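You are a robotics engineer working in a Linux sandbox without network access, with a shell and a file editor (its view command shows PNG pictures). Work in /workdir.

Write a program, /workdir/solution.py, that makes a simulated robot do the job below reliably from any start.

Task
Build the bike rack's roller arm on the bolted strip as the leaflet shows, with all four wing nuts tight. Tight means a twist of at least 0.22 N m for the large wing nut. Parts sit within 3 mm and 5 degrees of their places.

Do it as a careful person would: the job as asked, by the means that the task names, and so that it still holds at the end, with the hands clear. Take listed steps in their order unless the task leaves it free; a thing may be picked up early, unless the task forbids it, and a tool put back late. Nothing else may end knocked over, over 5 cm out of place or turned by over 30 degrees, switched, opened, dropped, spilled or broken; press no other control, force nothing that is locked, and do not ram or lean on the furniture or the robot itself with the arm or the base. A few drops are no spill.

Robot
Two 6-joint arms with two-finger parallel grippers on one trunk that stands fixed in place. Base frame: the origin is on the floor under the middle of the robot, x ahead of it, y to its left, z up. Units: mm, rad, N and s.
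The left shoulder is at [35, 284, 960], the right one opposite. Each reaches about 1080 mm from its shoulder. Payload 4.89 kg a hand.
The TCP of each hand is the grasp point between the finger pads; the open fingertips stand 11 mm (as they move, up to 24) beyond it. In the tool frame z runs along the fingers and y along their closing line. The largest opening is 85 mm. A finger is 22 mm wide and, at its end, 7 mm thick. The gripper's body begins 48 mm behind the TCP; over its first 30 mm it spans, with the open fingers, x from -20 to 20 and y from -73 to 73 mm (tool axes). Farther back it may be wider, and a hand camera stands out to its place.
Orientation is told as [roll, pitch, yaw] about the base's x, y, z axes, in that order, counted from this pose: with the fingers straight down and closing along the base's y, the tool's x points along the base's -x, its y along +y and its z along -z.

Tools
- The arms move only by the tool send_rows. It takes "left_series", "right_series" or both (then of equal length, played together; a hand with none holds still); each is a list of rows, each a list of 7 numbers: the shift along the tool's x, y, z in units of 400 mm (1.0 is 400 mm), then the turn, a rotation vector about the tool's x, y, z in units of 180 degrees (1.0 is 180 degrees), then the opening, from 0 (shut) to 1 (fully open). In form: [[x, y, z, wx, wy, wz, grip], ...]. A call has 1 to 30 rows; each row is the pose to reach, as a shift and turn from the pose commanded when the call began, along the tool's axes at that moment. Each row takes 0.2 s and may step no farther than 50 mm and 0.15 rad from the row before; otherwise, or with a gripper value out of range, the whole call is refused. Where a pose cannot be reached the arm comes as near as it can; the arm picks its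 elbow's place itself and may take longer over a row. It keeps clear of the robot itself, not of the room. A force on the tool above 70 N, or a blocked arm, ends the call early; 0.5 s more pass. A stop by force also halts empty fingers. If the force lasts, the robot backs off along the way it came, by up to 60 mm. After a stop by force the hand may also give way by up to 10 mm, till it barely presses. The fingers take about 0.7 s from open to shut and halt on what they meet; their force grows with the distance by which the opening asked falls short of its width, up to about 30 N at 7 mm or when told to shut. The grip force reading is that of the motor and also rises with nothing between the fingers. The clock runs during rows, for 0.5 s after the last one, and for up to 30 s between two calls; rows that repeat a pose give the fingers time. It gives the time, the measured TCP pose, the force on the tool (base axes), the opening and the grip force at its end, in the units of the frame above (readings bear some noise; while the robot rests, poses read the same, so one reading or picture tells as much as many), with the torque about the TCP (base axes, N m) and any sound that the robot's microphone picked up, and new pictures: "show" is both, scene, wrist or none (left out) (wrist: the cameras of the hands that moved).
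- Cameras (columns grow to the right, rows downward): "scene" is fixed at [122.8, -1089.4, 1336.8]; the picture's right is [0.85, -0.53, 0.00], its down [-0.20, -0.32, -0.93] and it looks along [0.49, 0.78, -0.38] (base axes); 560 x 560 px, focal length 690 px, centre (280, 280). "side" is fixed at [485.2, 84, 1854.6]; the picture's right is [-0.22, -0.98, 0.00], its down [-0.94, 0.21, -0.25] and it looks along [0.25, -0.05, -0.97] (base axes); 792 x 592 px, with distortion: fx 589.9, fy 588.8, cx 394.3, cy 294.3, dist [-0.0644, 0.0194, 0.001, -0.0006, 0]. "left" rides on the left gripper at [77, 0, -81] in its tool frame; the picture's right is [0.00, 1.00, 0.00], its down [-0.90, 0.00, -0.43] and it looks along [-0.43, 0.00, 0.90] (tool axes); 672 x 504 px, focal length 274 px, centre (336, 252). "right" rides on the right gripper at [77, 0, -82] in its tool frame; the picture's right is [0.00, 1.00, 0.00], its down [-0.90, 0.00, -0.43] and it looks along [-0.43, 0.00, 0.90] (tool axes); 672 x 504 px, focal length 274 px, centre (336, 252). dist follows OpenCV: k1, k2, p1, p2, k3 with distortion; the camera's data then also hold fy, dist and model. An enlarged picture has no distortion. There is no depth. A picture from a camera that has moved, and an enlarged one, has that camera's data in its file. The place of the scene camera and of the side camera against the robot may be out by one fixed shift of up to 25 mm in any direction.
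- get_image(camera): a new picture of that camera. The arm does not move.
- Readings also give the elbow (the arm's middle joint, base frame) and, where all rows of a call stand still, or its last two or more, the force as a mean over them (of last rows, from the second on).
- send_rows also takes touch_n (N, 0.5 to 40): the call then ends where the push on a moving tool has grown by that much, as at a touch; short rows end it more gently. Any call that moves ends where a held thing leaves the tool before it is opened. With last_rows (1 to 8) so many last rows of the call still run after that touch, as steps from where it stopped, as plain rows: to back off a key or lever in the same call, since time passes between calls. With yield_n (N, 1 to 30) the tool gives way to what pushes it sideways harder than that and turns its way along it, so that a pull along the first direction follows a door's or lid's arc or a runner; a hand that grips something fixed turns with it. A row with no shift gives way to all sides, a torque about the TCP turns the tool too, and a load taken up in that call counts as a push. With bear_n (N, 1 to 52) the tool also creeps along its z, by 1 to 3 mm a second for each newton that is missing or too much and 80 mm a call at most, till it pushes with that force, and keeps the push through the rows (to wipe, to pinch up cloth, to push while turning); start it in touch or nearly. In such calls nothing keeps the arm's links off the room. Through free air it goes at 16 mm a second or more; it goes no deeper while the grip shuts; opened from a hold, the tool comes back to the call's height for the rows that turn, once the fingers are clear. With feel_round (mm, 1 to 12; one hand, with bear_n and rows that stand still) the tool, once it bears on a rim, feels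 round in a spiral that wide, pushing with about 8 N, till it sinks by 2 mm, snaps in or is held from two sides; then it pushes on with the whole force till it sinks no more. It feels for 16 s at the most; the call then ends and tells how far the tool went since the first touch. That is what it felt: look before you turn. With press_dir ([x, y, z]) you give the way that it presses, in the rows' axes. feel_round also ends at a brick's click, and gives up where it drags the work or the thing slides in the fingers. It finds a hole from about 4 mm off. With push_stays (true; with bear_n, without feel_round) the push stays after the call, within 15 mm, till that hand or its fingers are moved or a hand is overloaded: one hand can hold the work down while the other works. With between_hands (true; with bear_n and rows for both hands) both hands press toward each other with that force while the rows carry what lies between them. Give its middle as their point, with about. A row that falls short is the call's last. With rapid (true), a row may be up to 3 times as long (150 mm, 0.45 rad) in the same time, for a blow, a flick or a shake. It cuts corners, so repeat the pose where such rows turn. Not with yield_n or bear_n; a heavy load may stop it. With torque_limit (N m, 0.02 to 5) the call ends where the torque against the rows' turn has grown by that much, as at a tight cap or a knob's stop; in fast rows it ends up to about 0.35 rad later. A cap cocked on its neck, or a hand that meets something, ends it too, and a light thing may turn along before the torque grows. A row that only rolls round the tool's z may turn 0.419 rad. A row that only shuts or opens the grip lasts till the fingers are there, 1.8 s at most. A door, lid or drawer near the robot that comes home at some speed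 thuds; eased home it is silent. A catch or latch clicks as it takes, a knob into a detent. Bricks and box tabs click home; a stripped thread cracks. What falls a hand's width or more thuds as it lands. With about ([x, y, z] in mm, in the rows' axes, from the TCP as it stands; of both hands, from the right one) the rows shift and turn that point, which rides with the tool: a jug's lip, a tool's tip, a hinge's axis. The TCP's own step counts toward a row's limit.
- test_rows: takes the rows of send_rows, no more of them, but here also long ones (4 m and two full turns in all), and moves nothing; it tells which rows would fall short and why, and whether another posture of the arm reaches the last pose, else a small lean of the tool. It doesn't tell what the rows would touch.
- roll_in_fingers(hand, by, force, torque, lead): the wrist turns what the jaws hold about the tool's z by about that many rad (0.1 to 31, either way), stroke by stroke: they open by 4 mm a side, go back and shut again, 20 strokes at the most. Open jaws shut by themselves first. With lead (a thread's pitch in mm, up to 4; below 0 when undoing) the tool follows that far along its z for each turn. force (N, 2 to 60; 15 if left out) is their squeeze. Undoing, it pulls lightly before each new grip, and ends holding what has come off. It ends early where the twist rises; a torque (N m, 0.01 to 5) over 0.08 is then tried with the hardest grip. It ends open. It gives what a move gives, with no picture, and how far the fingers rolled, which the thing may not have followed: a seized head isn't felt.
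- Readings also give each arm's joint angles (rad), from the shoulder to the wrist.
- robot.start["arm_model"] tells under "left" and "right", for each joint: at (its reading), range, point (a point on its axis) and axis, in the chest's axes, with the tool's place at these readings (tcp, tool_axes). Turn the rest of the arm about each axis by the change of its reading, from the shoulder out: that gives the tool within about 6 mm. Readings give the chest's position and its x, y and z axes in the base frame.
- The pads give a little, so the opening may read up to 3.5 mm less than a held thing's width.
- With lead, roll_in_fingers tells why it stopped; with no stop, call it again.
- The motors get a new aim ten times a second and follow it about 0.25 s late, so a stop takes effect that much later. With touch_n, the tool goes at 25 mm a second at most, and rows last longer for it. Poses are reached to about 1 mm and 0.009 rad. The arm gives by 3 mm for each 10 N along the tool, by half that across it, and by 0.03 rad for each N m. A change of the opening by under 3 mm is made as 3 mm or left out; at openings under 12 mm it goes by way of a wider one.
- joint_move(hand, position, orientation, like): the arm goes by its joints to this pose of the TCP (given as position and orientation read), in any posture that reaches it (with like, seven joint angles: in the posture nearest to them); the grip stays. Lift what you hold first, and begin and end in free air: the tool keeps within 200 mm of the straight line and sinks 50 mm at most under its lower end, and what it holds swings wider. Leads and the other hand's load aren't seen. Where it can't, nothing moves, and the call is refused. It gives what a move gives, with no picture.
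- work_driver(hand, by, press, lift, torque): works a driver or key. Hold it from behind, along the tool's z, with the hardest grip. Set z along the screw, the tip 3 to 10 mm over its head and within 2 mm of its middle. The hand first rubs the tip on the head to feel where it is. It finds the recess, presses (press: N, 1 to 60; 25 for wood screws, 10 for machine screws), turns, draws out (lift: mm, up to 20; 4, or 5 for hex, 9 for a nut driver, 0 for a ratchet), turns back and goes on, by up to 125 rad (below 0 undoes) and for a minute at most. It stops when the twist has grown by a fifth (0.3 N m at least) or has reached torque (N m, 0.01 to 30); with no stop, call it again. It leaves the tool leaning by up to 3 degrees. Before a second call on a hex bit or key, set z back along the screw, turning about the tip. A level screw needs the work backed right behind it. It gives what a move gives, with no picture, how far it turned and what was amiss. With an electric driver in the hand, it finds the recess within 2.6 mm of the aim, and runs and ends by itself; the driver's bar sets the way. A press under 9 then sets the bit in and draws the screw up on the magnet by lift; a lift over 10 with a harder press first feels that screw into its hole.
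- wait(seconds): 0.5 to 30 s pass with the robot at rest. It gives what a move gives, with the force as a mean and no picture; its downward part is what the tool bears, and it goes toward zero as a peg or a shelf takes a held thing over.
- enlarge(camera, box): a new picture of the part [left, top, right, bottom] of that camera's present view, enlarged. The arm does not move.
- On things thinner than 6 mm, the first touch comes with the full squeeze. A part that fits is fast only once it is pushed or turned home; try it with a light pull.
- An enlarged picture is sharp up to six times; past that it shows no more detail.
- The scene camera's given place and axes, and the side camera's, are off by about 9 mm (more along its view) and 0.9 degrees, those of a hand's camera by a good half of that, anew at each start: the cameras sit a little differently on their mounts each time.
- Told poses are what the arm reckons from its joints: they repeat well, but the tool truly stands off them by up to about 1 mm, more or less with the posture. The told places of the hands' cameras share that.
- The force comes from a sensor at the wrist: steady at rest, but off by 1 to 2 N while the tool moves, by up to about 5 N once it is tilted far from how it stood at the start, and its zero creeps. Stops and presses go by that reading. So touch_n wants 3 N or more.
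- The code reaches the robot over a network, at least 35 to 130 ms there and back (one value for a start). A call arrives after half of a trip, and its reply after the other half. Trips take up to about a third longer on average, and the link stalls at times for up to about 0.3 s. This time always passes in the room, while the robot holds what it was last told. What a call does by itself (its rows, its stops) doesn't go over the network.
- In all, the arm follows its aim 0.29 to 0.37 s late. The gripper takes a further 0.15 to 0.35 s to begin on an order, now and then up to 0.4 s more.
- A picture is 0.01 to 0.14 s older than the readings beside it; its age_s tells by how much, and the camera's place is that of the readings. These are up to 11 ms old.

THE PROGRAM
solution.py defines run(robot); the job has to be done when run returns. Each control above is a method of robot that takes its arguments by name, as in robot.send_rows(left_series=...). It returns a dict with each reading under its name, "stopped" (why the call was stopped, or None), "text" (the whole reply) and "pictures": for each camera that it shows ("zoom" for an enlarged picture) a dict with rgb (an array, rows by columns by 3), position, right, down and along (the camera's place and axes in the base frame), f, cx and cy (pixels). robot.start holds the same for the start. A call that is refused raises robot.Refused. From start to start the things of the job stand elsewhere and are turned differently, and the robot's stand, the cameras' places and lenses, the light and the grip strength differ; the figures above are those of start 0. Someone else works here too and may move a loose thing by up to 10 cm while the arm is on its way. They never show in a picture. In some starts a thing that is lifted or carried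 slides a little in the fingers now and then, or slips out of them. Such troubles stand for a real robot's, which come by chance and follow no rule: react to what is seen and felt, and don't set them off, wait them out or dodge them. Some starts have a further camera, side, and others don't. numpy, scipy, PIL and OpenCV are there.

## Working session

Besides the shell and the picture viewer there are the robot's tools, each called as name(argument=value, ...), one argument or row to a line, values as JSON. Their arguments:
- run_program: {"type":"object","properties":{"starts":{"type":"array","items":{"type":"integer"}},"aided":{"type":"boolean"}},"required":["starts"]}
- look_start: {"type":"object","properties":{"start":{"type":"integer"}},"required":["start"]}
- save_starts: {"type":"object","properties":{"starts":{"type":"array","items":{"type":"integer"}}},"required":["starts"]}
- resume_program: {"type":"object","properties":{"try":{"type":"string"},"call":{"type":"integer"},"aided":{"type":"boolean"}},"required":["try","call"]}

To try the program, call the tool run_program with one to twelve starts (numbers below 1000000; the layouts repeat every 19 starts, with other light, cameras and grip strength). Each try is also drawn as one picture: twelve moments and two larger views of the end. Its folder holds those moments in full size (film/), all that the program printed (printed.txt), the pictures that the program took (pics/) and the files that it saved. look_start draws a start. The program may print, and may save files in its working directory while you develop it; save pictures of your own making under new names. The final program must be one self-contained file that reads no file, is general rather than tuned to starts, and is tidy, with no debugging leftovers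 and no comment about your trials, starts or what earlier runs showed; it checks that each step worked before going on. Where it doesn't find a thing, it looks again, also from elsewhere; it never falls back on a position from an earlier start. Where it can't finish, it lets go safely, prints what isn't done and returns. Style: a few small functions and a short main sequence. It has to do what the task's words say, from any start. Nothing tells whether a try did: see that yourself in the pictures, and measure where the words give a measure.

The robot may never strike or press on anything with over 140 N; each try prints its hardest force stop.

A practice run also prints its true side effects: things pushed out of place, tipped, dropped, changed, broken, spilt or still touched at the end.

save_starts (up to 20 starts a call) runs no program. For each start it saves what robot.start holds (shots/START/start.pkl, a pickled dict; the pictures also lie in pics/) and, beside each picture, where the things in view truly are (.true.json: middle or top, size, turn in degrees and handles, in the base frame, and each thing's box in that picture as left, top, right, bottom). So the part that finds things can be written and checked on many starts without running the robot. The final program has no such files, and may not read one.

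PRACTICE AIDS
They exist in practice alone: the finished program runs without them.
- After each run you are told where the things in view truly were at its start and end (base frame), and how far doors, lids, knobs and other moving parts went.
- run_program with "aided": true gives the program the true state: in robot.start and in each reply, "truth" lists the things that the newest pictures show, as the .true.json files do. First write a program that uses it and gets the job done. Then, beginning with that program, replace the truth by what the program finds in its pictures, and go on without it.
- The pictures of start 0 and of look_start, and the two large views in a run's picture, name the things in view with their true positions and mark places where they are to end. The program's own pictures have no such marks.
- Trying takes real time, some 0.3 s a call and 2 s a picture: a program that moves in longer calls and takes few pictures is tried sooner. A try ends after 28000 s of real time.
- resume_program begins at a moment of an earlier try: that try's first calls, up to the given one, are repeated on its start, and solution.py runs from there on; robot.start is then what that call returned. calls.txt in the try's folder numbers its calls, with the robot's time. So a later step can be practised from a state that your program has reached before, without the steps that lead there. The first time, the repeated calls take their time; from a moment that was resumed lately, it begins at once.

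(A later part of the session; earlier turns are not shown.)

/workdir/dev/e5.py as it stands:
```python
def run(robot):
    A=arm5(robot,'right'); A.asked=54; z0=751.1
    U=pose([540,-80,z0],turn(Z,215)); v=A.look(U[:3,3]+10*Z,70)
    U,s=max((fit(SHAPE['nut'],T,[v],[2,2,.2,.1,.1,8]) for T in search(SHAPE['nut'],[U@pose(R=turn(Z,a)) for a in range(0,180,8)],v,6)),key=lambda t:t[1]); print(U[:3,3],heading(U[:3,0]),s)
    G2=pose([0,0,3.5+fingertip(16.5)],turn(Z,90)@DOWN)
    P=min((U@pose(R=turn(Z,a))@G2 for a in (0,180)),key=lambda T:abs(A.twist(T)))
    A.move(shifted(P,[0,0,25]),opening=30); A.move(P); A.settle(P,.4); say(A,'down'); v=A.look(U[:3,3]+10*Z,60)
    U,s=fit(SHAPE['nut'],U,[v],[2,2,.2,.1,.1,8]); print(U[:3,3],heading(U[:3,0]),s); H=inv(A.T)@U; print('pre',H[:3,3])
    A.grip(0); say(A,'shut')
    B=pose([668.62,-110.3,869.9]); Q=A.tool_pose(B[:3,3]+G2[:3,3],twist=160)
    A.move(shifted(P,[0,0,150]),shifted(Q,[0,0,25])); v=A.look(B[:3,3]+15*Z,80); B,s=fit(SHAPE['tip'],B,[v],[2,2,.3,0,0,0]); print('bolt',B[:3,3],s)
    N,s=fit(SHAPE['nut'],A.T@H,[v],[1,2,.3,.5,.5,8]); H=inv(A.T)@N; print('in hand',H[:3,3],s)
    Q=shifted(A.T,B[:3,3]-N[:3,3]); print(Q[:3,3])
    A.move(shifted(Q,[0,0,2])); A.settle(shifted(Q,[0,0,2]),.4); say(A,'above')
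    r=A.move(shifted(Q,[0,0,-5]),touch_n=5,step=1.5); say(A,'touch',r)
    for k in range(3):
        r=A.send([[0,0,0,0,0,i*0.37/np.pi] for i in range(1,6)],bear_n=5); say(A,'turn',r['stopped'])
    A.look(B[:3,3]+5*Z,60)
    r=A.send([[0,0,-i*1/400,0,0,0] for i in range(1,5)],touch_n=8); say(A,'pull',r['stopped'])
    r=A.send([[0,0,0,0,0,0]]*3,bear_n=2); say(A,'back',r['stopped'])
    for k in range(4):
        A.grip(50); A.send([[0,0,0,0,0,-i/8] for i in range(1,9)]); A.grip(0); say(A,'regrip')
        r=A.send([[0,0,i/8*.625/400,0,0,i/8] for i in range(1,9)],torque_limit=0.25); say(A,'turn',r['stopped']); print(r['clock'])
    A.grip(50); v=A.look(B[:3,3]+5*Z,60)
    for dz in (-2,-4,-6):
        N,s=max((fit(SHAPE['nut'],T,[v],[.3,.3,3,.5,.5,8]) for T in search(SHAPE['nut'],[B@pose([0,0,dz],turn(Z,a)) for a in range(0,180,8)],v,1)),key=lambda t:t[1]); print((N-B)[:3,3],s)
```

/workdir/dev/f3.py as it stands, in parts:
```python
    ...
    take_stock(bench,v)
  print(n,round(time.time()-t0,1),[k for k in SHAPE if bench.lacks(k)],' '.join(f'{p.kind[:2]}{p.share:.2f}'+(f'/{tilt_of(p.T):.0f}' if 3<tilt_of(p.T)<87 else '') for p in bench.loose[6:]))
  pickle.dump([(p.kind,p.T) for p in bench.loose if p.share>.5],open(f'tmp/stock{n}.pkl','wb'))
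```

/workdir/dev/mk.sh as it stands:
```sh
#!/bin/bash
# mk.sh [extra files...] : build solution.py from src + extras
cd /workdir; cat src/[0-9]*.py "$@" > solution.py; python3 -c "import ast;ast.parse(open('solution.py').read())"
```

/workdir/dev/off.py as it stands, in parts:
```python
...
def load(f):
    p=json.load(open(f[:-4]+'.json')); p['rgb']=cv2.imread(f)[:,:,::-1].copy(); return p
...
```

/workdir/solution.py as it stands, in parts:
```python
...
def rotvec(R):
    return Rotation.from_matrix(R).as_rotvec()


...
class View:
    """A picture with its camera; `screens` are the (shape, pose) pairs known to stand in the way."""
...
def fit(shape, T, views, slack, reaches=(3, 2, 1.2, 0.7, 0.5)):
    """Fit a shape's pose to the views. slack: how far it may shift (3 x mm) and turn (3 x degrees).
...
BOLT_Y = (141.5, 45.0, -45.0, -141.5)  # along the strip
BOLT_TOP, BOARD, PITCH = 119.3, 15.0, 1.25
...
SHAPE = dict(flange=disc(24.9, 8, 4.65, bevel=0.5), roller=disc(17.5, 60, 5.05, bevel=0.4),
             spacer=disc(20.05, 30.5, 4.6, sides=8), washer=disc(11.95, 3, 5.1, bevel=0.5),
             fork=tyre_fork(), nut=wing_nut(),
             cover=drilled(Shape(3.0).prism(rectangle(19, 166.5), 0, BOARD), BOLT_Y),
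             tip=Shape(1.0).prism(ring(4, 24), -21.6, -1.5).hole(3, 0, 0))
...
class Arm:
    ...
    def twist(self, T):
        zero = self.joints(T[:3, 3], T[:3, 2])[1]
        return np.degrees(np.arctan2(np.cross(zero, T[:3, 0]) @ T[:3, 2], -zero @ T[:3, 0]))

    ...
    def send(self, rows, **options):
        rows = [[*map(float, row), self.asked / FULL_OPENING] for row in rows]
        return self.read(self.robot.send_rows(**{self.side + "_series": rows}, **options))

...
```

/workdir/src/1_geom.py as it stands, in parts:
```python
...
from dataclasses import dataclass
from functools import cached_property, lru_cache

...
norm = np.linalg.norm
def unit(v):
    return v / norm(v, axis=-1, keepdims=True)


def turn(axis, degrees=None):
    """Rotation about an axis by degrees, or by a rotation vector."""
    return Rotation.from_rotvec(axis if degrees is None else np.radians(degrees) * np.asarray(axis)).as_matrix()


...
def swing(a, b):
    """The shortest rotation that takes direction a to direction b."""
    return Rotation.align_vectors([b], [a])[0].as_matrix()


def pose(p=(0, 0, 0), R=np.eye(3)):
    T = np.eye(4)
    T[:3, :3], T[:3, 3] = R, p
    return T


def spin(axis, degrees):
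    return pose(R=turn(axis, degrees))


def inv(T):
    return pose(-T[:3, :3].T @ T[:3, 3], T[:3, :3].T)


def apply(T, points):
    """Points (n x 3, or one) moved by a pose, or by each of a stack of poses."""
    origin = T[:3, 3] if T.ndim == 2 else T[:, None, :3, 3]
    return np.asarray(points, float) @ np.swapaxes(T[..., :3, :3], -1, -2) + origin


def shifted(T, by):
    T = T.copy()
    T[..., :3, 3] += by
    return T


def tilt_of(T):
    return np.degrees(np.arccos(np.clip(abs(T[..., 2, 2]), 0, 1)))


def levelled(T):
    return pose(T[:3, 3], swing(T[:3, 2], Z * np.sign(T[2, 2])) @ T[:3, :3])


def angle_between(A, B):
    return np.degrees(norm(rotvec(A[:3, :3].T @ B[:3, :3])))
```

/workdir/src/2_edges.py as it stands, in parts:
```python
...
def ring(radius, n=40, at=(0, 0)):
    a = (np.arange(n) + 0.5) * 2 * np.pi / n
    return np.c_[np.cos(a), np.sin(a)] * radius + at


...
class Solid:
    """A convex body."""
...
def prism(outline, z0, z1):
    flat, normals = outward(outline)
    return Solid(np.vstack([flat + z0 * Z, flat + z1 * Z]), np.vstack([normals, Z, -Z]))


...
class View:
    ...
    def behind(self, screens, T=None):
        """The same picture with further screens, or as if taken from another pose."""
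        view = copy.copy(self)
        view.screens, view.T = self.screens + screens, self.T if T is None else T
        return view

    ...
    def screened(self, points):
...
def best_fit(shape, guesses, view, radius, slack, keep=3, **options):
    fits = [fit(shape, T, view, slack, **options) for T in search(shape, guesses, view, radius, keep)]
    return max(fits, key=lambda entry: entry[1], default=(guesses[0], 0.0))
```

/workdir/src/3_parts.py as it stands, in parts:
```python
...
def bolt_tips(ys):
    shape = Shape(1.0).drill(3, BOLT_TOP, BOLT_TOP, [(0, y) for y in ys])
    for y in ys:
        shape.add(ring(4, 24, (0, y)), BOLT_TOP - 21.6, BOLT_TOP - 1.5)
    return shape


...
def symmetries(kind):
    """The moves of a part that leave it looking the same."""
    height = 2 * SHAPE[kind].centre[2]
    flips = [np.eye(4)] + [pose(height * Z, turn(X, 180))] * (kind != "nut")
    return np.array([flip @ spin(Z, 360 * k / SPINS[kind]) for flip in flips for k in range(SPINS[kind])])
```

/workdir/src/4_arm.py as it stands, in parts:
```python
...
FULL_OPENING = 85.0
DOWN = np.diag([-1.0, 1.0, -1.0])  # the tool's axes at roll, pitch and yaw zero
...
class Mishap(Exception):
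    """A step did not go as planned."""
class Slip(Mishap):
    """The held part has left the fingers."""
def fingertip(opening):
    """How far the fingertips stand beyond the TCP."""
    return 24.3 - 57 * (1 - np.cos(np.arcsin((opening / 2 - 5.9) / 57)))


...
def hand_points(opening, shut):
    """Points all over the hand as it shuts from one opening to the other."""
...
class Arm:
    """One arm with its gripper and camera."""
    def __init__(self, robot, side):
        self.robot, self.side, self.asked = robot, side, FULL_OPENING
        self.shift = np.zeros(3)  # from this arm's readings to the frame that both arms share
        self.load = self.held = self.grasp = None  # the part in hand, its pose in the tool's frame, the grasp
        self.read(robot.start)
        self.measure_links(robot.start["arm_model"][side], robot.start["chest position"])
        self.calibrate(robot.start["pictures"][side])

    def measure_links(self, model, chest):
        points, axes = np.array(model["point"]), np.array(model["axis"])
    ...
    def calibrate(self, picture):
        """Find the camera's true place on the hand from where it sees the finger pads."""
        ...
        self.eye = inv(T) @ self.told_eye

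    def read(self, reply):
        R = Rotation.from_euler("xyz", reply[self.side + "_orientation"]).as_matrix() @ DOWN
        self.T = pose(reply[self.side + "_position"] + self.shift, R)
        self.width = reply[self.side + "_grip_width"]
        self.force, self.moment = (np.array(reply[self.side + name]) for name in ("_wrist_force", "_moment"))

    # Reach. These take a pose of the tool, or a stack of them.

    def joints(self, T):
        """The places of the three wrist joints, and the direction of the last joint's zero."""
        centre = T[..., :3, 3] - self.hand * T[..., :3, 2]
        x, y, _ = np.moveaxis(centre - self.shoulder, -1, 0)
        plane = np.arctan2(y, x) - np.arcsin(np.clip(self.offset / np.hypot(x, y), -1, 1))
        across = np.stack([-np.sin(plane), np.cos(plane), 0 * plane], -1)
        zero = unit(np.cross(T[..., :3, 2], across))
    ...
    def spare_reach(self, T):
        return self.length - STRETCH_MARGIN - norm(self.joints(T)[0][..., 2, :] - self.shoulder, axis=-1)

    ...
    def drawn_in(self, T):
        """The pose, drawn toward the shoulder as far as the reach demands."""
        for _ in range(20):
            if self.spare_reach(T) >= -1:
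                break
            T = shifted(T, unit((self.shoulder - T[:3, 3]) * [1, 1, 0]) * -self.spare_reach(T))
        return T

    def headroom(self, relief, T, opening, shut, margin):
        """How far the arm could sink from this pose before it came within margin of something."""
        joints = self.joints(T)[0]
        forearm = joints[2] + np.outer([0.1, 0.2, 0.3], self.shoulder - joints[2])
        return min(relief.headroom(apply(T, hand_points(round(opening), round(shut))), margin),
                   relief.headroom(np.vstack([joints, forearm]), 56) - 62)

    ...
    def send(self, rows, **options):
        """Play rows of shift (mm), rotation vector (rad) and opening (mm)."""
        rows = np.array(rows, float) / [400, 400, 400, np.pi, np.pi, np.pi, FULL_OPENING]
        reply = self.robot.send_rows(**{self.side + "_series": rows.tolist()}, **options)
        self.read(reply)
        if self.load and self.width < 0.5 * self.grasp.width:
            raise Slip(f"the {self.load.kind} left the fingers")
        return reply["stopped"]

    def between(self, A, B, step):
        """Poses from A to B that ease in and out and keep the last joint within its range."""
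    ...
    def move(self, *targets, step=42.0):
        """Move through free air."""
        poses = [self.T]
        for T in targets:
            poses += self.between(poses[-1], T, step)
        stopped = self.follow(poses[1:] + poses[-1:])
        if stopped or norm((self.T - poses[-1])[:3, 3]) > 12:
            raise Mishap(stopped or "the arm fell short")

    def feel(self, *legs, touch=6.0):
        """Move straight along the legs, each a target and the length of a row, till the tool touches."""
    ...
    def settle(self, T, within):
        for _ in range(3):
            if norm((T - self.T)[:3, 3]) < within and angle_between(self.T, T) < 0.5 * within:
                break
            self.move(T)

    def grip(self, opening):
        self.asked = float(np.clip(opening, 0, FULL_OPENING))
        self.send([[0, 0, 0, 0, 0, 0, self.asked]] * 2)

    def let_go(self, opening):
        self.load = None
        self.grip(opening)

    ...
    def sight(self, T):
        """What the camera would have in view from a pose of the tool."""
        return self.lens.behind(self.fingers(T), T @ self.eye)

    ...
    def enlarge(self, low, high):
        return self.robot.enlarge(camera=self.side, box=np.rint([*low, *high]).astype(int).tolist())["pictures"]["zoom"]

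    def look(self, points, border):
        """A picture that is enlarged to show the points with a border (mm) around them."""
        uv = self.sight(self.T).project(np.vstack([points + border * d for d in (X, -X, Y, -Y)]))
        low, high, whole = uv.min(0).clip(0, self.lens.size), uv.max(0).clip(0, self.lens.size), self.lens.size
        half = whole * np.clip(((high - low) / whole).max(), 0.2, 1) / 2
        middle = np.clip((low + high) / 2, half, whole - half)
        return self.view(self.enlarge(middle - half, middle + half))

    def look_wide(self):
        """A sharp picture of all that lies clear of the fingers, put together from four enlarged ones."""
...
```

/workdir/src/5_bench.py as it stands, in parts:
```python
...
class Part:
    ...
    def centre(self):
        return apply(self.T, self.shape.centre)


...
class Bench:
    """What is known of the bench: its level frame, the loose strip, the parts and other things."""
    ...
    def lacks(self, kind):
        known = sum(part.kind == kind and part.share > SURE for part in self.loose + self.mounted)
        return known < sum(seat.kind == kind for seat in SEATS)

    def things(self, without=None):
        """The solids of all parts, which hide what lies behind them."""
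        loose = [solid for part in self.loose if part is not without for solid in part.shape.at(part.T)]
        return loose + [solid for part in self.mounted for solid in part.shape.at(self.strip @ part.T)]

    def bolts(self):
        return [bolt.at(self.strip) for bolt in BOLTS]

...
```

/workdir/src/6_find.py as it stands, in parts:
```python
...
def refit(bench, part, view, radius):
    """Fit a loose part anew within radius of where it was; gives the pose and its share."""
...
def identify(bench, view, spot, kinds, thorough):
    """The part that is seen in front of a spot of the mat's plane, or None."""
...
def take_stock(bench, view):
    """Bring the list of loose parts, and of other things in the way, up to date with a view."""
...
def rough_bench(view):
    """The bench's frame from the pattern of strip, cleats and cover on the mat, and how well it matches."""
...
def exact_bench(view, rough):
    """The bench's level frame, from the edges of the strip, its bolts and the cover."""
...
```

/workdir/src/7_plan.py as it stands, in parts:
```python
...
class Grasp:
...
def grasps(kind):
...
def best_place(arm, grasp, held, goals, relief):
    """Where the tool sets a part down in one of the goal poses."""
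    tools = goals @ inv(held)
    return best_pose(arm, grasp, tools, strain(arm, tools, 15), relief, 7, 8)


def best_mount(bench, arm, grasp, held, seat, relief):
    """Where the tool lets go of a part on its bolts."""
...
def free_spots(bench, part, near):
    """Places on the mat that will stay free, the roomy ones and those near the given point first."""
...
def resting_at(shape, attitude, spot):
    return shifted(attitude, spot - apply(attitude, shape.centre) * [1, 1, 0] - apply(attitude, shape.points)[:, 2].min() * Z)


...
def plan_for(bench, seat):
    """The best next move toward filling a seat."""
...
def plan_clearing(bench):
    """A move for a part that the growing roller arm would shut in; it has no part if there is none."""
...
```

```bash
cd /workdir && cat > src/8_handle.py <<'EOF'
# ---------------------------------------------------------------- getting about and looking round

CRUISE, HOVER = 145.0, 68.0  # the least heights of hand and load over the mat: to cross it, to look at a part
VIEWPOINTS = [(-25, 245), (-25, -245), (130, 90), (130, -90), (60, 450), (60, -450), (-170, 150), (-170, -150)]


def lowest(arm, T, opening):
    """The height of the lowest point of hand and load."""
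    return apply(T, np.vstack([hand_points(round(opening), round(opening)), arm.carried()]))[:, 2].min()


def raised(arm, T, height, opening):
    return shifted(T, max(0, height - lowest(arm, T, opening)) * Z)


def room_at(arm, relief, T):
    room = arm.headroom(relief, T, FULL_OPENING, arm.width, 8)
    return min(room, relief.headroom(apply(T, arm.carried()), 8)) if arm.load else room


def travel(bench, arm, target, opening=None):
    """Rise, cross over whatever stands in between, and come down at the target."""
    for other in bench.arms:
        if other is not arm and norm((other.T - other.home)[:3, 3]) > 20:
            travel(bench, other, other.home)
    relief = bench.relief()
    for height in bench.frame[2, 3] + CRUISE + np.arange(0, 200, 25):
        up, over = (arm.drawn_in(raised(arm, T, height, arm.width)) for T in (arm.T, target))
        if min(room_at(arm, relief, T) for T in arm.between(up, over, 42)) > 6:
            break
    if opening is not None:
        arm.move(up)
        arm.asked = opening
    arm.move(up, over, target)


def overlook(bench, arm, spot):
    """A wide view from high over a spot of the mat."""
    travel(bench, arm, arm.drawn_in(pose(spot + 380 * Z, DOWN)))
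    return arm.look_wide()


def find_bench(left, right):
    """Find the strip from above, and make the two arms agree on where it is."""
    right.move(right.home)
    for x, y in ((700, 0), (620, 160), (620, -120), (780, 80)):
        left.move(left.drawn_in(pose([x, y, 1110], turn(Y, -8) @ DOWN)))
        rough, match = rough_bench(left.view(left.enlarge((0, 0), left.lens.size)))
        if match < 0.6:
            continue
        views = [overlook(Bench(rough, [left, right]), arm, apply(rough, [*spot, 0]))
                 for arm, spot in zip((left, right), VIEWPOINTS)]
        (frame, share), (other, other_share) = (exact_bench(view, rough) for view in views)
        if min(share, other_share) > SURE:
            bench, shift = Bench(frame, [left, right]), (frame - other)[:3, 3]
            right.shift, right.T, views[1].T = shift, shifted(right.T, shift), shifted(views[1].T, shift)
            for view in views:
                take_stock(bench, view)
            return bench
    raise Mishap("the bolted strip was not found")


def survey(bench, spots, everywhere=False):
    """Look down from over the spots, then from further places for as long as a part is missing."""
    for i, spot in enumerate(spots + list(apply(bench.frame, np.c_[VIEWPOINTS, [0] * len(VIEWPOINTS)]))):
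        if i >= len(spots) and not everywhere and not any(map(bench.lacks, SHAPE)):
            break
        arm = max(bench.arms, key=lambda arm: (spot[1] + 40) * arm.shoulder[1])
        take_stock(bench, overlook(bench, arm, np.r_[spot[:2], bench.frame[2, 3]]))


# ---------------------------------------------------------------- taking and setting down

def nearest_alike(kind, T, to):
    """Of the moves that leave a part looking the same, the one that brings T nearest to a pose."""
    alike = symmetries(kind)
    return alike[np.einsum("kij,ij->k", (T @ alike)[:, :3, :3], to[:3, :3]).argmax()]


def locate(bench, arm, part, radius, least=SEEN):
    """Look closely at a loose part and bring its pose up to date."""
    view = arm.look(apply(part.T, part.shape.points), radius + 6)
    before, (part.T, part.share) = part.T, refit(bench, part, view, radius)
    if part.share < SURE and radius > 10:
        anyhow = identify(bench, view.behind(bench.things(part)), apply(before, part.shape.centre), [part.kind], True)
        if anyhow and anyhow.share > part.share + 0.08:
            part.T = anyhow.T
            part.T, part.share = refit(bench, part, view, 2)
    part.T = part.T @ nearest_alike(part.kind, part.T, before)
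    if part.share < least:
        part.T = before
        raise Mishap(f"the {part.kind} is not where it was")


def reaim(bench, plan, part, before, within):
    """The tool's pose for a part that was planned at another pose; None if that calls for a new plan."""
    tool = part.T @ inv(before) @ plan.tool
    lacking = max(0, 0.5 - plan.arm.headroom(bench.relief(part), tool, plan.opening, plan.grasp.width, 0))
    near = norm(part.centre - apply(before, part.shape.centre)) < within and angle_between(part.T, before) < 12
    return shifted(tool, lacking * Z) if near and lacking < 2 and plan.arm.spare_reach(tool) > -3 else None


def squeezed(part, held, grasp):
    """A part's pose in the tool's frame once the pads have squared and centred it."""
    alike = nearest_alike(part.kind, held, inv(grasp.T))
    contact, line = apply(held @ alike, grasp.contact), (held @ alike @ grasp.T)[:3, 1]
    return pose(contact * [1, 0, 1], swing(line, Y)) @ pose(-contact) @ held


def pick(bench, plan):
    """Take a part as planned. Gives False, with the hand empty, if a closer look calls for a new plan."""
    arm, part, planned = plan.arm, plan.part, plan.part.T
    height = max(bench.frame[2, 3] + HOVER, apply(part.T, part.shape.points)[:, 2].max() + 15)
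    travel(bench, arm, arm.drawn_in(raised(arm, plan.tool, height, plan.opening)), plan.opening)
    locate(bench, arm, part, 26)
    tool = reaim(bench, plan, part, planned, 6)
    if tool is None:
        return False
    back = unit(Z - tool[2, 1] * tool[:3, 1])  # along the pads' faces
    above = arm.drawn_in(raised(arm, shifted(tool, 20 * back), height - 6, plan.opening))
    touched = arm.feel((above, 5), (shifted(tool, 20 * back), 5), (shifted(tool, 4 * back), 5), (tool, 1.5))
    if touched and (arm.T - tool)[2, 3] > 3.5:
        arm.move(shifted(arm.T, 10 * back))
        raise Mishap(f"something is in the way of the {part.kind}")
    floor, planned, plan.tool = arm.T[2, 3] + 1 if touched else -np.inf, part.T, tool
    locate(bench, arm, part, 7, 0.7 * SEEN)
    tool = reaim(bench, plan, part, planned, 4)
    if tool is None:
        return False
    arm.settle(shifted(tool, max(0, floor - tool[2, 3]) * Z), 0.6 if part.kind == "nut" else 1.2)
    arm.grip(0)
    if not -4 < arm.width - plan.grasp.width < 2.5:
        arm.grip(plan.opening)
        raise Mishap(f"the fingers missed the {part.kind}")
    arm.load, arm.grasp, arm.held = part, plan.grasp, squeezed(part, inv(arm.T) @ part.T, plan.grasp)
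    bench.loose.remove(part)
    return True


def check_hold(bench, arm, view):
    """Fit the held part's pose in the hand anew; gives whether it has stayed about as it was."""
    shape, before, axes = arm.load.shape, arm.T @ arm.held, arm.T[:3, :3]
    T, share = fit(shape, before, view, [1.5, 0.4, 0.5, 0.7, 2, 0.7], axes, 0.3)
    contact = pose(apply(arm.T, [0, 0, fingertip(arm.width) - 6]))
    slid = [shifted(contact @ spin(axes[:, 1], a) @ inv(contact) @ before, -drop * Z)
            for a in range(-24, 25, 8) for drop in (0, 3, 6, 10)]
    other, its_share = best_fit(shape, slid, view, 6, [3, 0.5, 2, 1.5, 8, 2], 4, axes=axes, least=0.3)
    if its_share > max(1.15 * share, SEEN):
        T, share = other, its_share
    if share > 0.7 * SEEN:
        arm.held = inv(arm.T) @ T
    return norm(apply(arm.T @ arm.held, shape.points) - apply(before, shape.points), axis=1).max() < 4


def set_down(bench, arm, goals):
    """Set the held part down on the mat in one of the goal poses, and see how it lies."""
    part, relief = arm.load, bench.relief()
    for _ in range(2):
        place = best_place(arm, arm.grasp, arm.held, goals, relief)
        if place.tool is None:
            raise Mishap(f"there is no room for the {part.kind}")
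        travel(bench, arm, arm.drawn_in(raised(arm, place.tool, bench.frame[2, 3] + HOVER, arm.width)))
        if check_hold(bench, arm, arm.look(apply(arm.T, arm.carried()), 12)):
            break
    hover, goal = arm.T, goals[np.argmin([angle_between(T, place.tool @ arm.held) for T in goals])]
    tool = best_place(arm, arm.grasp, arm.held, goal[None], relief).tool
    tool = place.tool if tool is None else tool
    above = arm.drawn_in(raised(arm, tool, bench.frame[2, 3] + HOVER - 6, arm.width))
    arm.feel((above, 5), (shifted(tool, 4 * Z), 5), (shifted(tool, -4 * Z), 1.2), touch=5)
    if (arm.T - tool)[2, 3] > 8:
        bench.clutter.append(prism(ring(25, 12), 0, 60).at(pose(goal[:3, 3])))
        raise Mishap(f"something is in the way of the {part.kind}")
    part.T, part.moves = arm.T @ arm.held, part.moves + 1
    bench.loose.append(part)
    arm.let_go(place.opening)
    arm.move(arm.drawn_in(shifted(arm.T, (hover - arm.T)[2, 3] * Z)))
    locate(bench, arm, part, 20)


def put_aside(bench, arm):
    """Set the held part down at any free place."""
    part = Part(arm.load.kind, arm.T @ arm.held)
    rests = [bench.frame @ pose(p) for kind, p in RESTS if kind == part.kind and kind != "washer"]
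    choices = [np.array([T, T @ spin(Z, 180)][:SPINS[part.kind]]) for T in rests] or [
        np.array([resting_at(part.shape, T, spot) for T in attitudes_there])
        for attitudes_there in resting_turns(part) for spot in free_spots(bench, part, part.centre)]
    relief = bench.relief()
    for goals in choices:
        if best_place(arm, arm.grasp, arm.held, goals, relief).tool is not None:
            return set_down(bench, arm, goals)
    raise Mishap(f"there is no room for the {part.kind}")


# ---------------------------------------------------------------- putting parts on the bolts

def bolts_of(seat):
    return dict(fork=INNER, cover=BOLT_Y).get(seat.kind, (seat.T[1, 3],))


def standoff(bench, arm, seat, entry, relief):
    """A pose near the entry from which the camera sees both the held part and the tips of its bolts."""
    tips = apply(bench.strip, [(*p, z) for y in bolts_of(seat) for p in ring(5.5, 8, (0, y)) for z in (BOLT_TOP, BOLT_TOP - 9)])

    def cost(T):
        hidden = arm.sight(T).behind(arm.load.shape.at(T @ arm.held)).screened(tips).mean()
        unfit = arm.spare_reach(T) < 0 or room_at(arm, relief, T) < 2
        return norm((T - entry)[:2, 3]) + 200 * hidden + 300 * unfit

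    shifts = [np.zeros(2)] + [p for radius in (10, 20, 30, 42, 56) for p in ring(radius, 12)]
    return arm.drawn_in(min((shifted(entry, [*p, 18]) for p in shifts), key=cost))


def find_bolts(bench, arm, seat, view):
    """Fit the strip, which is loose in its cleats, to the tips of the seat's bolts."""
    ys = bolts_of(seat)
    view = view.behind(arm.load.shape.at(arm.T @ arm.held))
    T, share = best_fit(bolt_tips(ys), [bench.strip], view, 7, [3, 3, 0.3, 0, 0, 1.5 * (len(ys) > 1)], least=0.4)
    if share > SEEN:
        bench.strip = T
    return share > SEEN


def align(bench, arm, seat):
    """Bring the held part just over its bolts. Gives the plan to mount it, and the tool's pose as it enters."""
    half = arm.load.shape.centre[2]
    for _ in range(4):
        relief = bench.relief()
        plan = best_mount(bench, arm, arm.grasp, arm.held, seat, relief)
        if plan.tool is None:
            break
        goal = inv(bench.strip) @ plan.tool @ arm.held
        depth = BOLT_TOP + half - apply(goal, arm.load.shape.centre)[2]
        (arm.move if norm((arm.T - plan.tool)[:2, 3]) < 60 and lowest(arm, arm.T, arm.width) > bench.frame[2, 3] + BOLT_TOP + 8
         and angle_between(arm.T, plan.tool) < 10 else partial(travel, bench, arm))(
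            standoff(bench, arm, seat, shifted(plan.tool, depth * Z), relief))
        tips = apply(bench.strip, [(0, y, z) for y in bolts_of(seat) for z in (BOLT_TOP, BOLT_TOP - 20)])
        view = arm.look(np.vstack([apply(arm.T, arm.carried()), tips]), 12)
        if check_hold(bench, arm, view) & find_bolts(bench, arm, seat, view):
            plan.tool = bench.strip @ goal @ inv(arm.held)
            entry = shifted(plan.tool, depth * Z)
            arm.move(shifted(entry, 10 * Z), shifted(entry, 3 * Z))
            arm.settle(shifted(entry, 3 * Z), 0.4)
            return plan, entry
    raise Mishap(f"the {seat.kind} could not be lined up with its bolt")


def seated(bench, arm, seat):
    """Whether the camera sees a part on the seat."""
    T = bench.strip @ seat.T
    view = arm.look(apply(T, seat.shape.points), 10).behind(bench.things() + bench.bolts())
    guesses = [T @ spin(Z, a) for a in dict(spacer=(0, 15, 30)).get(seat.kind, (0,))]
    found, share = best_fit(seat.shape, guesses, view, 2, [1, 1, 0.7, 0.5, 0.5, 8 if len(guesses) > 1 else 0.5], least=0.25)
    return share > 0.8 * SEEN


def mount(bench, arm, seat):
    """Thread the held part on its bolts, lower it as far as the hand can go, and let go."""
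    for _ in range(3):
        plan, entry = align(bench, arm, seat)
        arm.feel((shifted(entry, -6 * Z), 1.5), (shifted(plan.tool, 2 * Z), 5), (shifted(plan.tool, -1 * Z), 1.5))
        if (entry - arm.T)[2, 3] > 5:
            arm.let_go(plan.opening)
            if not seated(bench, arm, seat):
                print("not seen on its seat")
            return
        arm.move(shifted(arm.T, 15 * Z))
    raise Mishap(f"the {seat.kind} does not go onto its bolt")


EOF
cat > src/9_main.py <<'EOF'
# ---------------------------------------------------------------- the job

def recover(bench, plan):
    """After a mishap: empty the hands and see how things lie now."""
    spots = [plan.part.centre] if plan.part else []
    for arm in bench.arms:
        if arm.load:
            put_aside(bench, arm)
    survey(bench, spots, everywhere=not plan.part)


def fill(bench, seat):
    """Put a part on a seat, first clearing away what it would shut in."""
    troubles = 0
    for _ in range(24):
        plan = plan_clearing(bench)
        plan = plan if plan.part else plan_for(bench, seat)
        try:
            if not plan.part:
                raise Mishap(f"no {seat.kind} can be taken")
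            if not pick(bench, plan):
                continue
            if plan.goals is not None:
                set_down(bench, plan.arm, plan.goals)
                continue
            (screw_on if seat.kind == "nut" else mount)(bench, plan.arm, seat)
            bench.mounted.append(seat)
            return
        except Mishap as trouble:
            print(f"Trying again: {trouble}.")
            troubles += 1 if plan.part else 4
            if troubles > 7:
                break
            if plan.part:
                plan.part.misses += 1
            recover(bench, plan)
    raise Mishap(f"no {seat.kind} could be put on")


def run(robot):
    left, right = Arm(robot, "left"), Arm(robot, "right")
    bench = find_bench(left, right)
    survey(bench, [])
    for seat in SEATS:
        fill(bench, seat)
    for arm in bench.arms:
        travel(bench, arm, arm.home)
EOF
python3 - <<'EOF'
p='src/1_geom.py'; s=open(p).read()
s=s.replace("from functools import cached_property, lru_cache","from functools import cached_property, lru_cache, partial")
open(p,'w').write(s)
p='src/4_arm.py'; s=open(p).read()
s=s.replace('''        self.calibrate(robot.start["pictures"][side])
''','''        self.calibrate(robot.start["pictures"][side])
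        self.home = pose([400, 520 * np.sign(self.shoulder[1]), 1080], DOWN)  # clear of the bench and the other arm
''')
s=s.replace('''    # Reach. These take''','''    def carried(self):
        """Points of the held part, in the tool's frame."""
        return apply(self.held, self.load.shape.points) if self.load else np.zeros((0, 3))

    # Reach. These take''')
s=s.replace('''            raise Slip(f"the {self.load.kind} left the fingers")''','''            lost, self.load = self.load, None
            raise Slip(f"the {lost.kind} left the fingers")''')
s=s.replace('''        poses = [self.T]
        for T in targets:
            poses += self.between(poses[-1], T, step)
        stopped''','''        poses = [self.T]
        for T in targets:
            if T is targets[-1] or norm((T - poses[-1])[:3, 3]) > 3 or angle_between(T, poses[-1]) > 1:
                poses += self.between(poses[-1], T, step)
        stopped''')
open(p,'w').write(s)
EOF
cat runs/009_start5/calls.txt | head -40 | cut -c1-200
```

```text
1 3.4 s send_rows
2 10.2 s send_rows
3 11.6 s send_rows
4 13.0 s send_rows
5 14.4 s send_rows
6 14.5 s enlarge
7 17.1 s send_rows
8 17.2 s enlarge
9 19.4 s send_rows
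10 19.5 s enlarge
11 20.7 s send_rows
12 26.1 s send_rows
13 31.5 s send_rows
14 32.9 s send_rows
15 34.2 s send_rows
16 35.6 s send_rows
17 37.4 s send_rows
18 37.5 s enlarge
19 39.8 s send_rows
20 39.9 s enlarge
21 42.3 s send_rows
22 42.4 s enlarge
23 46.3 s send_rows
24 52.2 s send_rows
25 53.6 s send_rows
26 55.0 s send_rows
27 56.4 s send_rows
28 56.5 s enlarge
29 59.1 s send_rows
30 60.9 s send_rows
31 61.0 s enlarge
32 63.0 s send_rows
33 66.2 s send_rows
34 66.3 s enlarge
35 66.5 s enlarge
36 70.9 s send_rows
37 72.3 s send_rows
38 73.7 s send_rows
39 75.1 s send_rows
40 76.5 s send_rows
```

```bash
cd /workdir && ls runs/009_start5/pics | head -20; cat runs/009_start5/pics/*.json | head -30; du -sh runs; df -h /workdir | tail -1; nproc; free -g | head -2
```

```text
046_zoom.json
046_zoom.png
047_zoom.json
047_zoom.png
054_zoom.json
054_zoom.png
062_zoom.json
062_zoom.png
073_zoom.json
073_zoom.png
098_zoom.json
098_zoom.png
{"position": [476.2, -125.4, 905.4], "right": [-0.5728, 0.8196, 0.0058], "down": [0.7403, 0.5143, 0.4331], "along": [0.352, 0.2524, -0.9013], "f": 1164.1, "cx": 319.0, "cy": 196.7, "age_s": 0.034}{"position": [476.2, -125.5, 905.4], "right": [-0.5728, 0.8196, 0.0057], "down": [0.7402, 0.5143, 0.4332], "along": [0.3521, 0.2524, -0.9012], "f": 1159.2, "cx": 319.1, "cy": 199.1, "age_s": 0.041}{"position": [474.7, -36.1, 860.5], "right": [0.6025, 0.7981, 0.0064], "down": [0.7196, -0.5468, 0.4279], "along": [0.345, -0.2533, -0.9038], "f": 992.4, "cx": 316.1, "cy": 29.0, "age_s": 0.032}{"position": [744.8, -116.5, 1003.1], "right": [-0.0787, -0.9969, 0.0036], "down": [-0.898, 0.0725, 0.434], "along": [-0.4329, 0.031, -0.9009], "f": 862.2, "cx": 328.1, "cy": 132.3, "age_s": 0.037}{"position": [731.1, -62.9, 975.9], "right": [0.6083, -0.7937, -0.0023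], "down": [-0.7143, -0.5486, 0.4346], "along": [-0.3462, -0.2628, -0.9006], "f": 1016.2, "cx": 330.4, "cy": 23.7, "age_s": 0.029}{"position": [731.0, -63.3, 970.0], "right": [0.6097, -0.7926, 0.0021], "down": [-0.7142, -0.5482, 0.4353], "along": [-0.3439, -0.2669, -0.9003], "f": 963.0, "cx": 334.2, "cy": 4.0, "age_s": 0.052}641M	runs
/dev/vda        252G  2.2G   79G   3% /
2
               total        used        free      shared  buff/cache   available
Mem:               3           0           3           0           0           3
```

```bash
cd /workdir && cat > dev/dbg.py <<'EOF'


# ================= development logging (not part of the final program)
import pickle, time, traceback, os
np.set_printoptions(precision=1, suppress=True, linewidth=250)
class Spy:
    def __init__(s, robot, n=0):
        s._r, s.n, s.clock, s.start, s.Refused, s.last = robot, n, 0, robot.start, robot.Refused, robot.start
    def __getattr__(s, name):
        f = getattr(s._r, name)
        def call(**kw):
            try: r = f(**kw)
            except Exception as e:
                log('REFUSED', name, str(e)[:300]); raise
            s.n += 1; s.clock = r.get('clock', s.clock); s.last = r
            t = r.get('text', '')
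            for line in t.split('\n'):
                if 'sound' in line.lower() or 'heard' in line.lower() or 'thud' in line or 'crack' in line: log('SOUND', line[:200])
            return r
        return call
SPY = None; BENCH = None
def log(*a):
    with open('log.txt', 'a') as f: f.write(f'{SPY.n:4d} {SPY.clock:6.1f} ' + ' '.join(f'{x:.2f}' if isinstance(x, (float, np.floating)) else str(x) for x in a) + '\n')
def state(b):
    return dict(call=SPY.n, frame=b.frame, strip=b.strip, loose=[(p.kind, p.T, p.share, p.misses, p.moves) for p in b.loose], mounted=len(b.mounted),
                clutter=[(c.corners, c.normals) for c in b.clutter],
                arms=[{k: v for k, v in vars(a).items() if k not in ('robot', 'lens', 'load', 'grasp')} |
                      dict(_lens=(a.lens.f, a.lens.centre, a.lens.size), _load=a.load and a.load.kind,
                           _grasp=a.grasp and (a.grasp.T, a.grasp.contact, a.grasp.width)) for a in b.arms])
def restore(st, robot):
    arms = []
    for d in st['arms']:
        a = Arm.__new__(Arm); vars(a).update(d); a.robot = robot; f, c, size = d['_lens']
        a.lens = View(dict(rgb=np.zeros((size[1], size[0], 3), np.uint8), f=f, cx=c[0] + .5, cy=c[1] + .5), a.told_eye)
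        a.load = d['_load'] and Part(d['_load'], np.eye(4)); a.grasp = d['_grasp'] and Grasp(*d['_grasp']); arms.append(a)
    b = Bench(st['frame'], arms); b.strip = st['strip']; b.loose = [Part(*p) for p in st['loose']]; b.mounted = SEATS[:st['mounted']]
    b.clutter = [Solid(*c) for c in st['clutter']]
    return b
def dump(tag, b, **more):
    with open('states.pkl', 'ab') as f: pickle.dump(dict(state(b), tag=tag, **more), f)
def wrap(name):
    def deco(w):
        f = globals()[name]; globals()[name] = lambda *a, **k: w(f, *a, **k)
    return deco
def wrapm(name):
    def deco(w):
        f = getattr(Arm, name); setattr(Arm, name, lambda *a, **k: w(f, *a, **k))
    return deco
def dpose(A, B, c):
    return f'd{apply(B, c) - apply(A, c)} a{np.degrees(rotvec(B[:3, :3] @ A[:3, :3].T))}'
LAST = {}
@wrapm('view')
def _(f, arm, picture):
    v = f(arm, picture); LAST['view'] = v; return v
@wrap('best_fit')
def _(f, *a, **k):
    r = f(*a, **k); LAST['fit'] = r; return r
@wrap('fit')
def _(f, *a, **k):
    r = f(*a, **k); LAST.setdefault('fits', []).append(r); return r
@wrapm('send')
def _(f, arm, rows, **k):
    r = f(arm, rows, **k)
    if r and 'touch_n' not in k and 'torque_limit' not in k: log('STOP', r[:200], arm.force)
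    return r
@wrapm('feel')
def _(f, arm, *legs, **k):
    r = f(arm, *legs, **k); log('   feel', 'touch' if r else 'free', 'left', (arm.T - legs[-1][0])[:3, 3], 'F', arm.force, '' if not r or 'as much as was asked' in r else r[:150]); return r
@wrapm('settle')
def _(f, arm, T, within):
    n = SPY.n; f(arm, T, within); log('   settle', SPY.n - n, (arm.T - T)[:3, 3], angle_between(arm.T, T))
@wrap('take_stock')
def _(f, b, view):
    dump('stock', b, view=view.T); t = time.process_time(); f(b, view)
    log('stock %.1fs' % (time.process_time() - t), 'lacks', [k for k in SHAPE if b.lacks(k)], 'clutter', len(b.clutter), ' '.join(f'{p.kind[:2]}{p.share:.2f}' + (f'/{tilt_of(p.T):.0f}' if 3 < tilt_of(p.T) < 87 else '') for p in b.loose))
@wrap('locate')
def _(f, b, arm, part, radius, *a):
    T = part.T; st = state(b); i = b.loose.index(part)
    try: f(b, arm, part, radius, *a)
    finally:
        log('  locate', part.kind, radius, part.share, dpose(T, part.T, part.shape.centre), 'at', apply(inv(b.frame), part.centre))
        dump('locate', b, view=LAST['view'].T, index=i, before=T, radius=radius, side=arm.side)
@wrap('check_hold')
def _(f, b, arm, view):
    H = arm.held; LAST['fits'] = []; r = f(b, arm, view)
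    log('  hold', r, 'tight', LAST['fits'][0][1], 'broad', LAST['fit'][1], dpose(H, arm.held, arm.load.shape.centre), 'w', arm.width)
    dump('hold', b, view=view.T, before=H, side=arm.side); return r
@wrap('find_bolts')
def _(f, b, arm, seat, view):
    S = b.strip; r = f(b, arm, seat, view)
    log('  bolts', LAST['fit'][1], dpose(S, b.strip, [0, seat.T[1, 3], BOLT_TOP]), 'total', dpose(b.frame, b.strip, [0, seat.T[1, 3], BOLT_TOP]))
    dump('bolts', b, view=view.T, before=S, side=arm.side); return r
@wrap('seated')
def _(f, b, arm, seat, *a):
    r = f(b, arm, seat, *a); T, s = LAST['fit']
    log('  seated', r, s, dpose(b.strip @ seat.T, T, seat.shape.centre)); dump('seated', b, view=LAST['view'].T, found=T, side=arm.side); return r
@wrap('pick')
def _(f, b, plan):
    k = plan.part.kind
    log('pick', k, plan.arm.side, 'cost %.0f tilt %.0f twist %.0f open %.0f' % (plan.cost, tilt_of(plan.tool), plan.arm.twist(plan.tool), plan.opening), 'grasp', grasps(k).index(plan.grasp) if plan.grasp in grasps(k) else 'pinch', 'relay' if plan.goals is not None else '')
    r = f(b, plan); log('  picked', r, 'w', plan.arm.width, 'of', plan.grasp.width); return r
@wrap('fill')
def _(f, b, seat):
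    global BENCH; BENCH = b
    log('=== seat', SEATS.index(seat), seat.kind, seat.T[1:3, 3], 'cpu %.0f' % time.process_time()); dump('fill', b); f(b, seat)
_print = print
def print(*a):
    log('PRINT', *a); _print(*a)
_run = run
def run(robot):
    global SPY; SPY = Spy(robot)
    try: _run(SPY)
    except Exception:
        log(traceback.format_exc()); raise
    log('END')
def states(folder):
    out = []
    with open(folder + '/states.pkl', 'rb') as f:
        while True:
            try: out.append(pickle.load(f))
            except EOFError: return out
EOF
cat > src/8_nuts.py <<'EOF'
# ---------------------------------------------------------------- the wing nuts

TURNING_OPENING = 48.0


def roll(arm, degrees, step, **options):
    """Turn the tool about its axis, following the thread."""
    angles = np.linspace(0, degrees, int(np.ceil(abs(degrees) / step)) + 1)[1:]
    return arm.send([[0, 0, PITCH * a / 360, 0, 0, np.radians(a), arm.asked] for a in angles], **options)


def start_thread(bench, arm, seat):
    """Set the held nut on its bolt and turn it till the thread draws it down."""
    for _ in range(3):
        plan, entry = align(bench, arm, seat)
        arm.feel((shifted(entry, -5 * Z), 1.2), touch=5)
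        top, stroke = arm.T[2, 3], arm.twist(arm.T) + 160
        if entry[2, 3] - top > 0.8:
            roll(arm, stroke, 21, bear_n=5)
            if top - arm.T[2, 3] > 0.5:
                return
            roll(arm, -stroke, 21, bear_n=2)
        arm.move(shifted(arm.T, 15 * Z))
    raise Mishap("the nut does not take the thread")


def regrip(arm):
    """Open, go back by half a turn and take the nut again."""
    back = [[0, 0, 0, 0, 0, -k * np.pi / 8, TURNING_OPENING] for k in range(9)]
    arm.send(back + [back[-1][:6] + [0]])
    arm.asked = 0.0


def screw_on(bench, arm, seat):
    start_thread(bench, arm, seat)
    nut, tip = arm.T @ arm.held, apply(bench.strip, [0, seat.T[1, 3], BOLT_TOP])
    arm.let_go(TURNING_OPENING)
    arm.settle(shifted(levelled(nut), (tip - nut[:3, 3]) * [1, 1, 0]) @ nearest_alike("nut", arm.held, inv(arm.grasp.T)) @ arm.grasp.T, 0.5)
    for stroke in range(20):
        regrip(arm)
        if roll(arm, 180, 22.5, torque_limit=0.1) if stroke < 9 else (roll(arm, 90, 4, torque_limit=0.1) or roll(arm, 90, 4, torque_limit=0.1)):
            break
    for k in range(25):
        roll(arm, 2, 1)
        arm.read(arm.robot.wait(seconds=0.5))
        if arm.moment[2] > 0.36:
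            break
    arm.grip(TURNING_OPENING)


EOF
cat >> dev/dbg.py <<'EOF'
@wrap('roll')
def _(f, arm, degrees, step, **k):
    r = f(arm, degrees, step, **k); log('   roll', degrees, k, 'STOPPED' if r else '', 'twist', arm.twist(arm.T), apply(inv(BENCH.strip), arm.T[:3, 3]), 'F', arm.force, 'M', str(list(arm.moment)).replace('np.float64',''), 'w', arm.width, (r or '')[:40]); return r
EOF
ls src; bash dev/mk.sh dev/dbg.py && python3 -c "
import solution"
```

```text
1_geom.py
2_edges.py
3_parts.py
4_arm.py
5_bench.py
6_find.py
7_plan.py
8_handle.py
8_nuts.py
9_main.py
```

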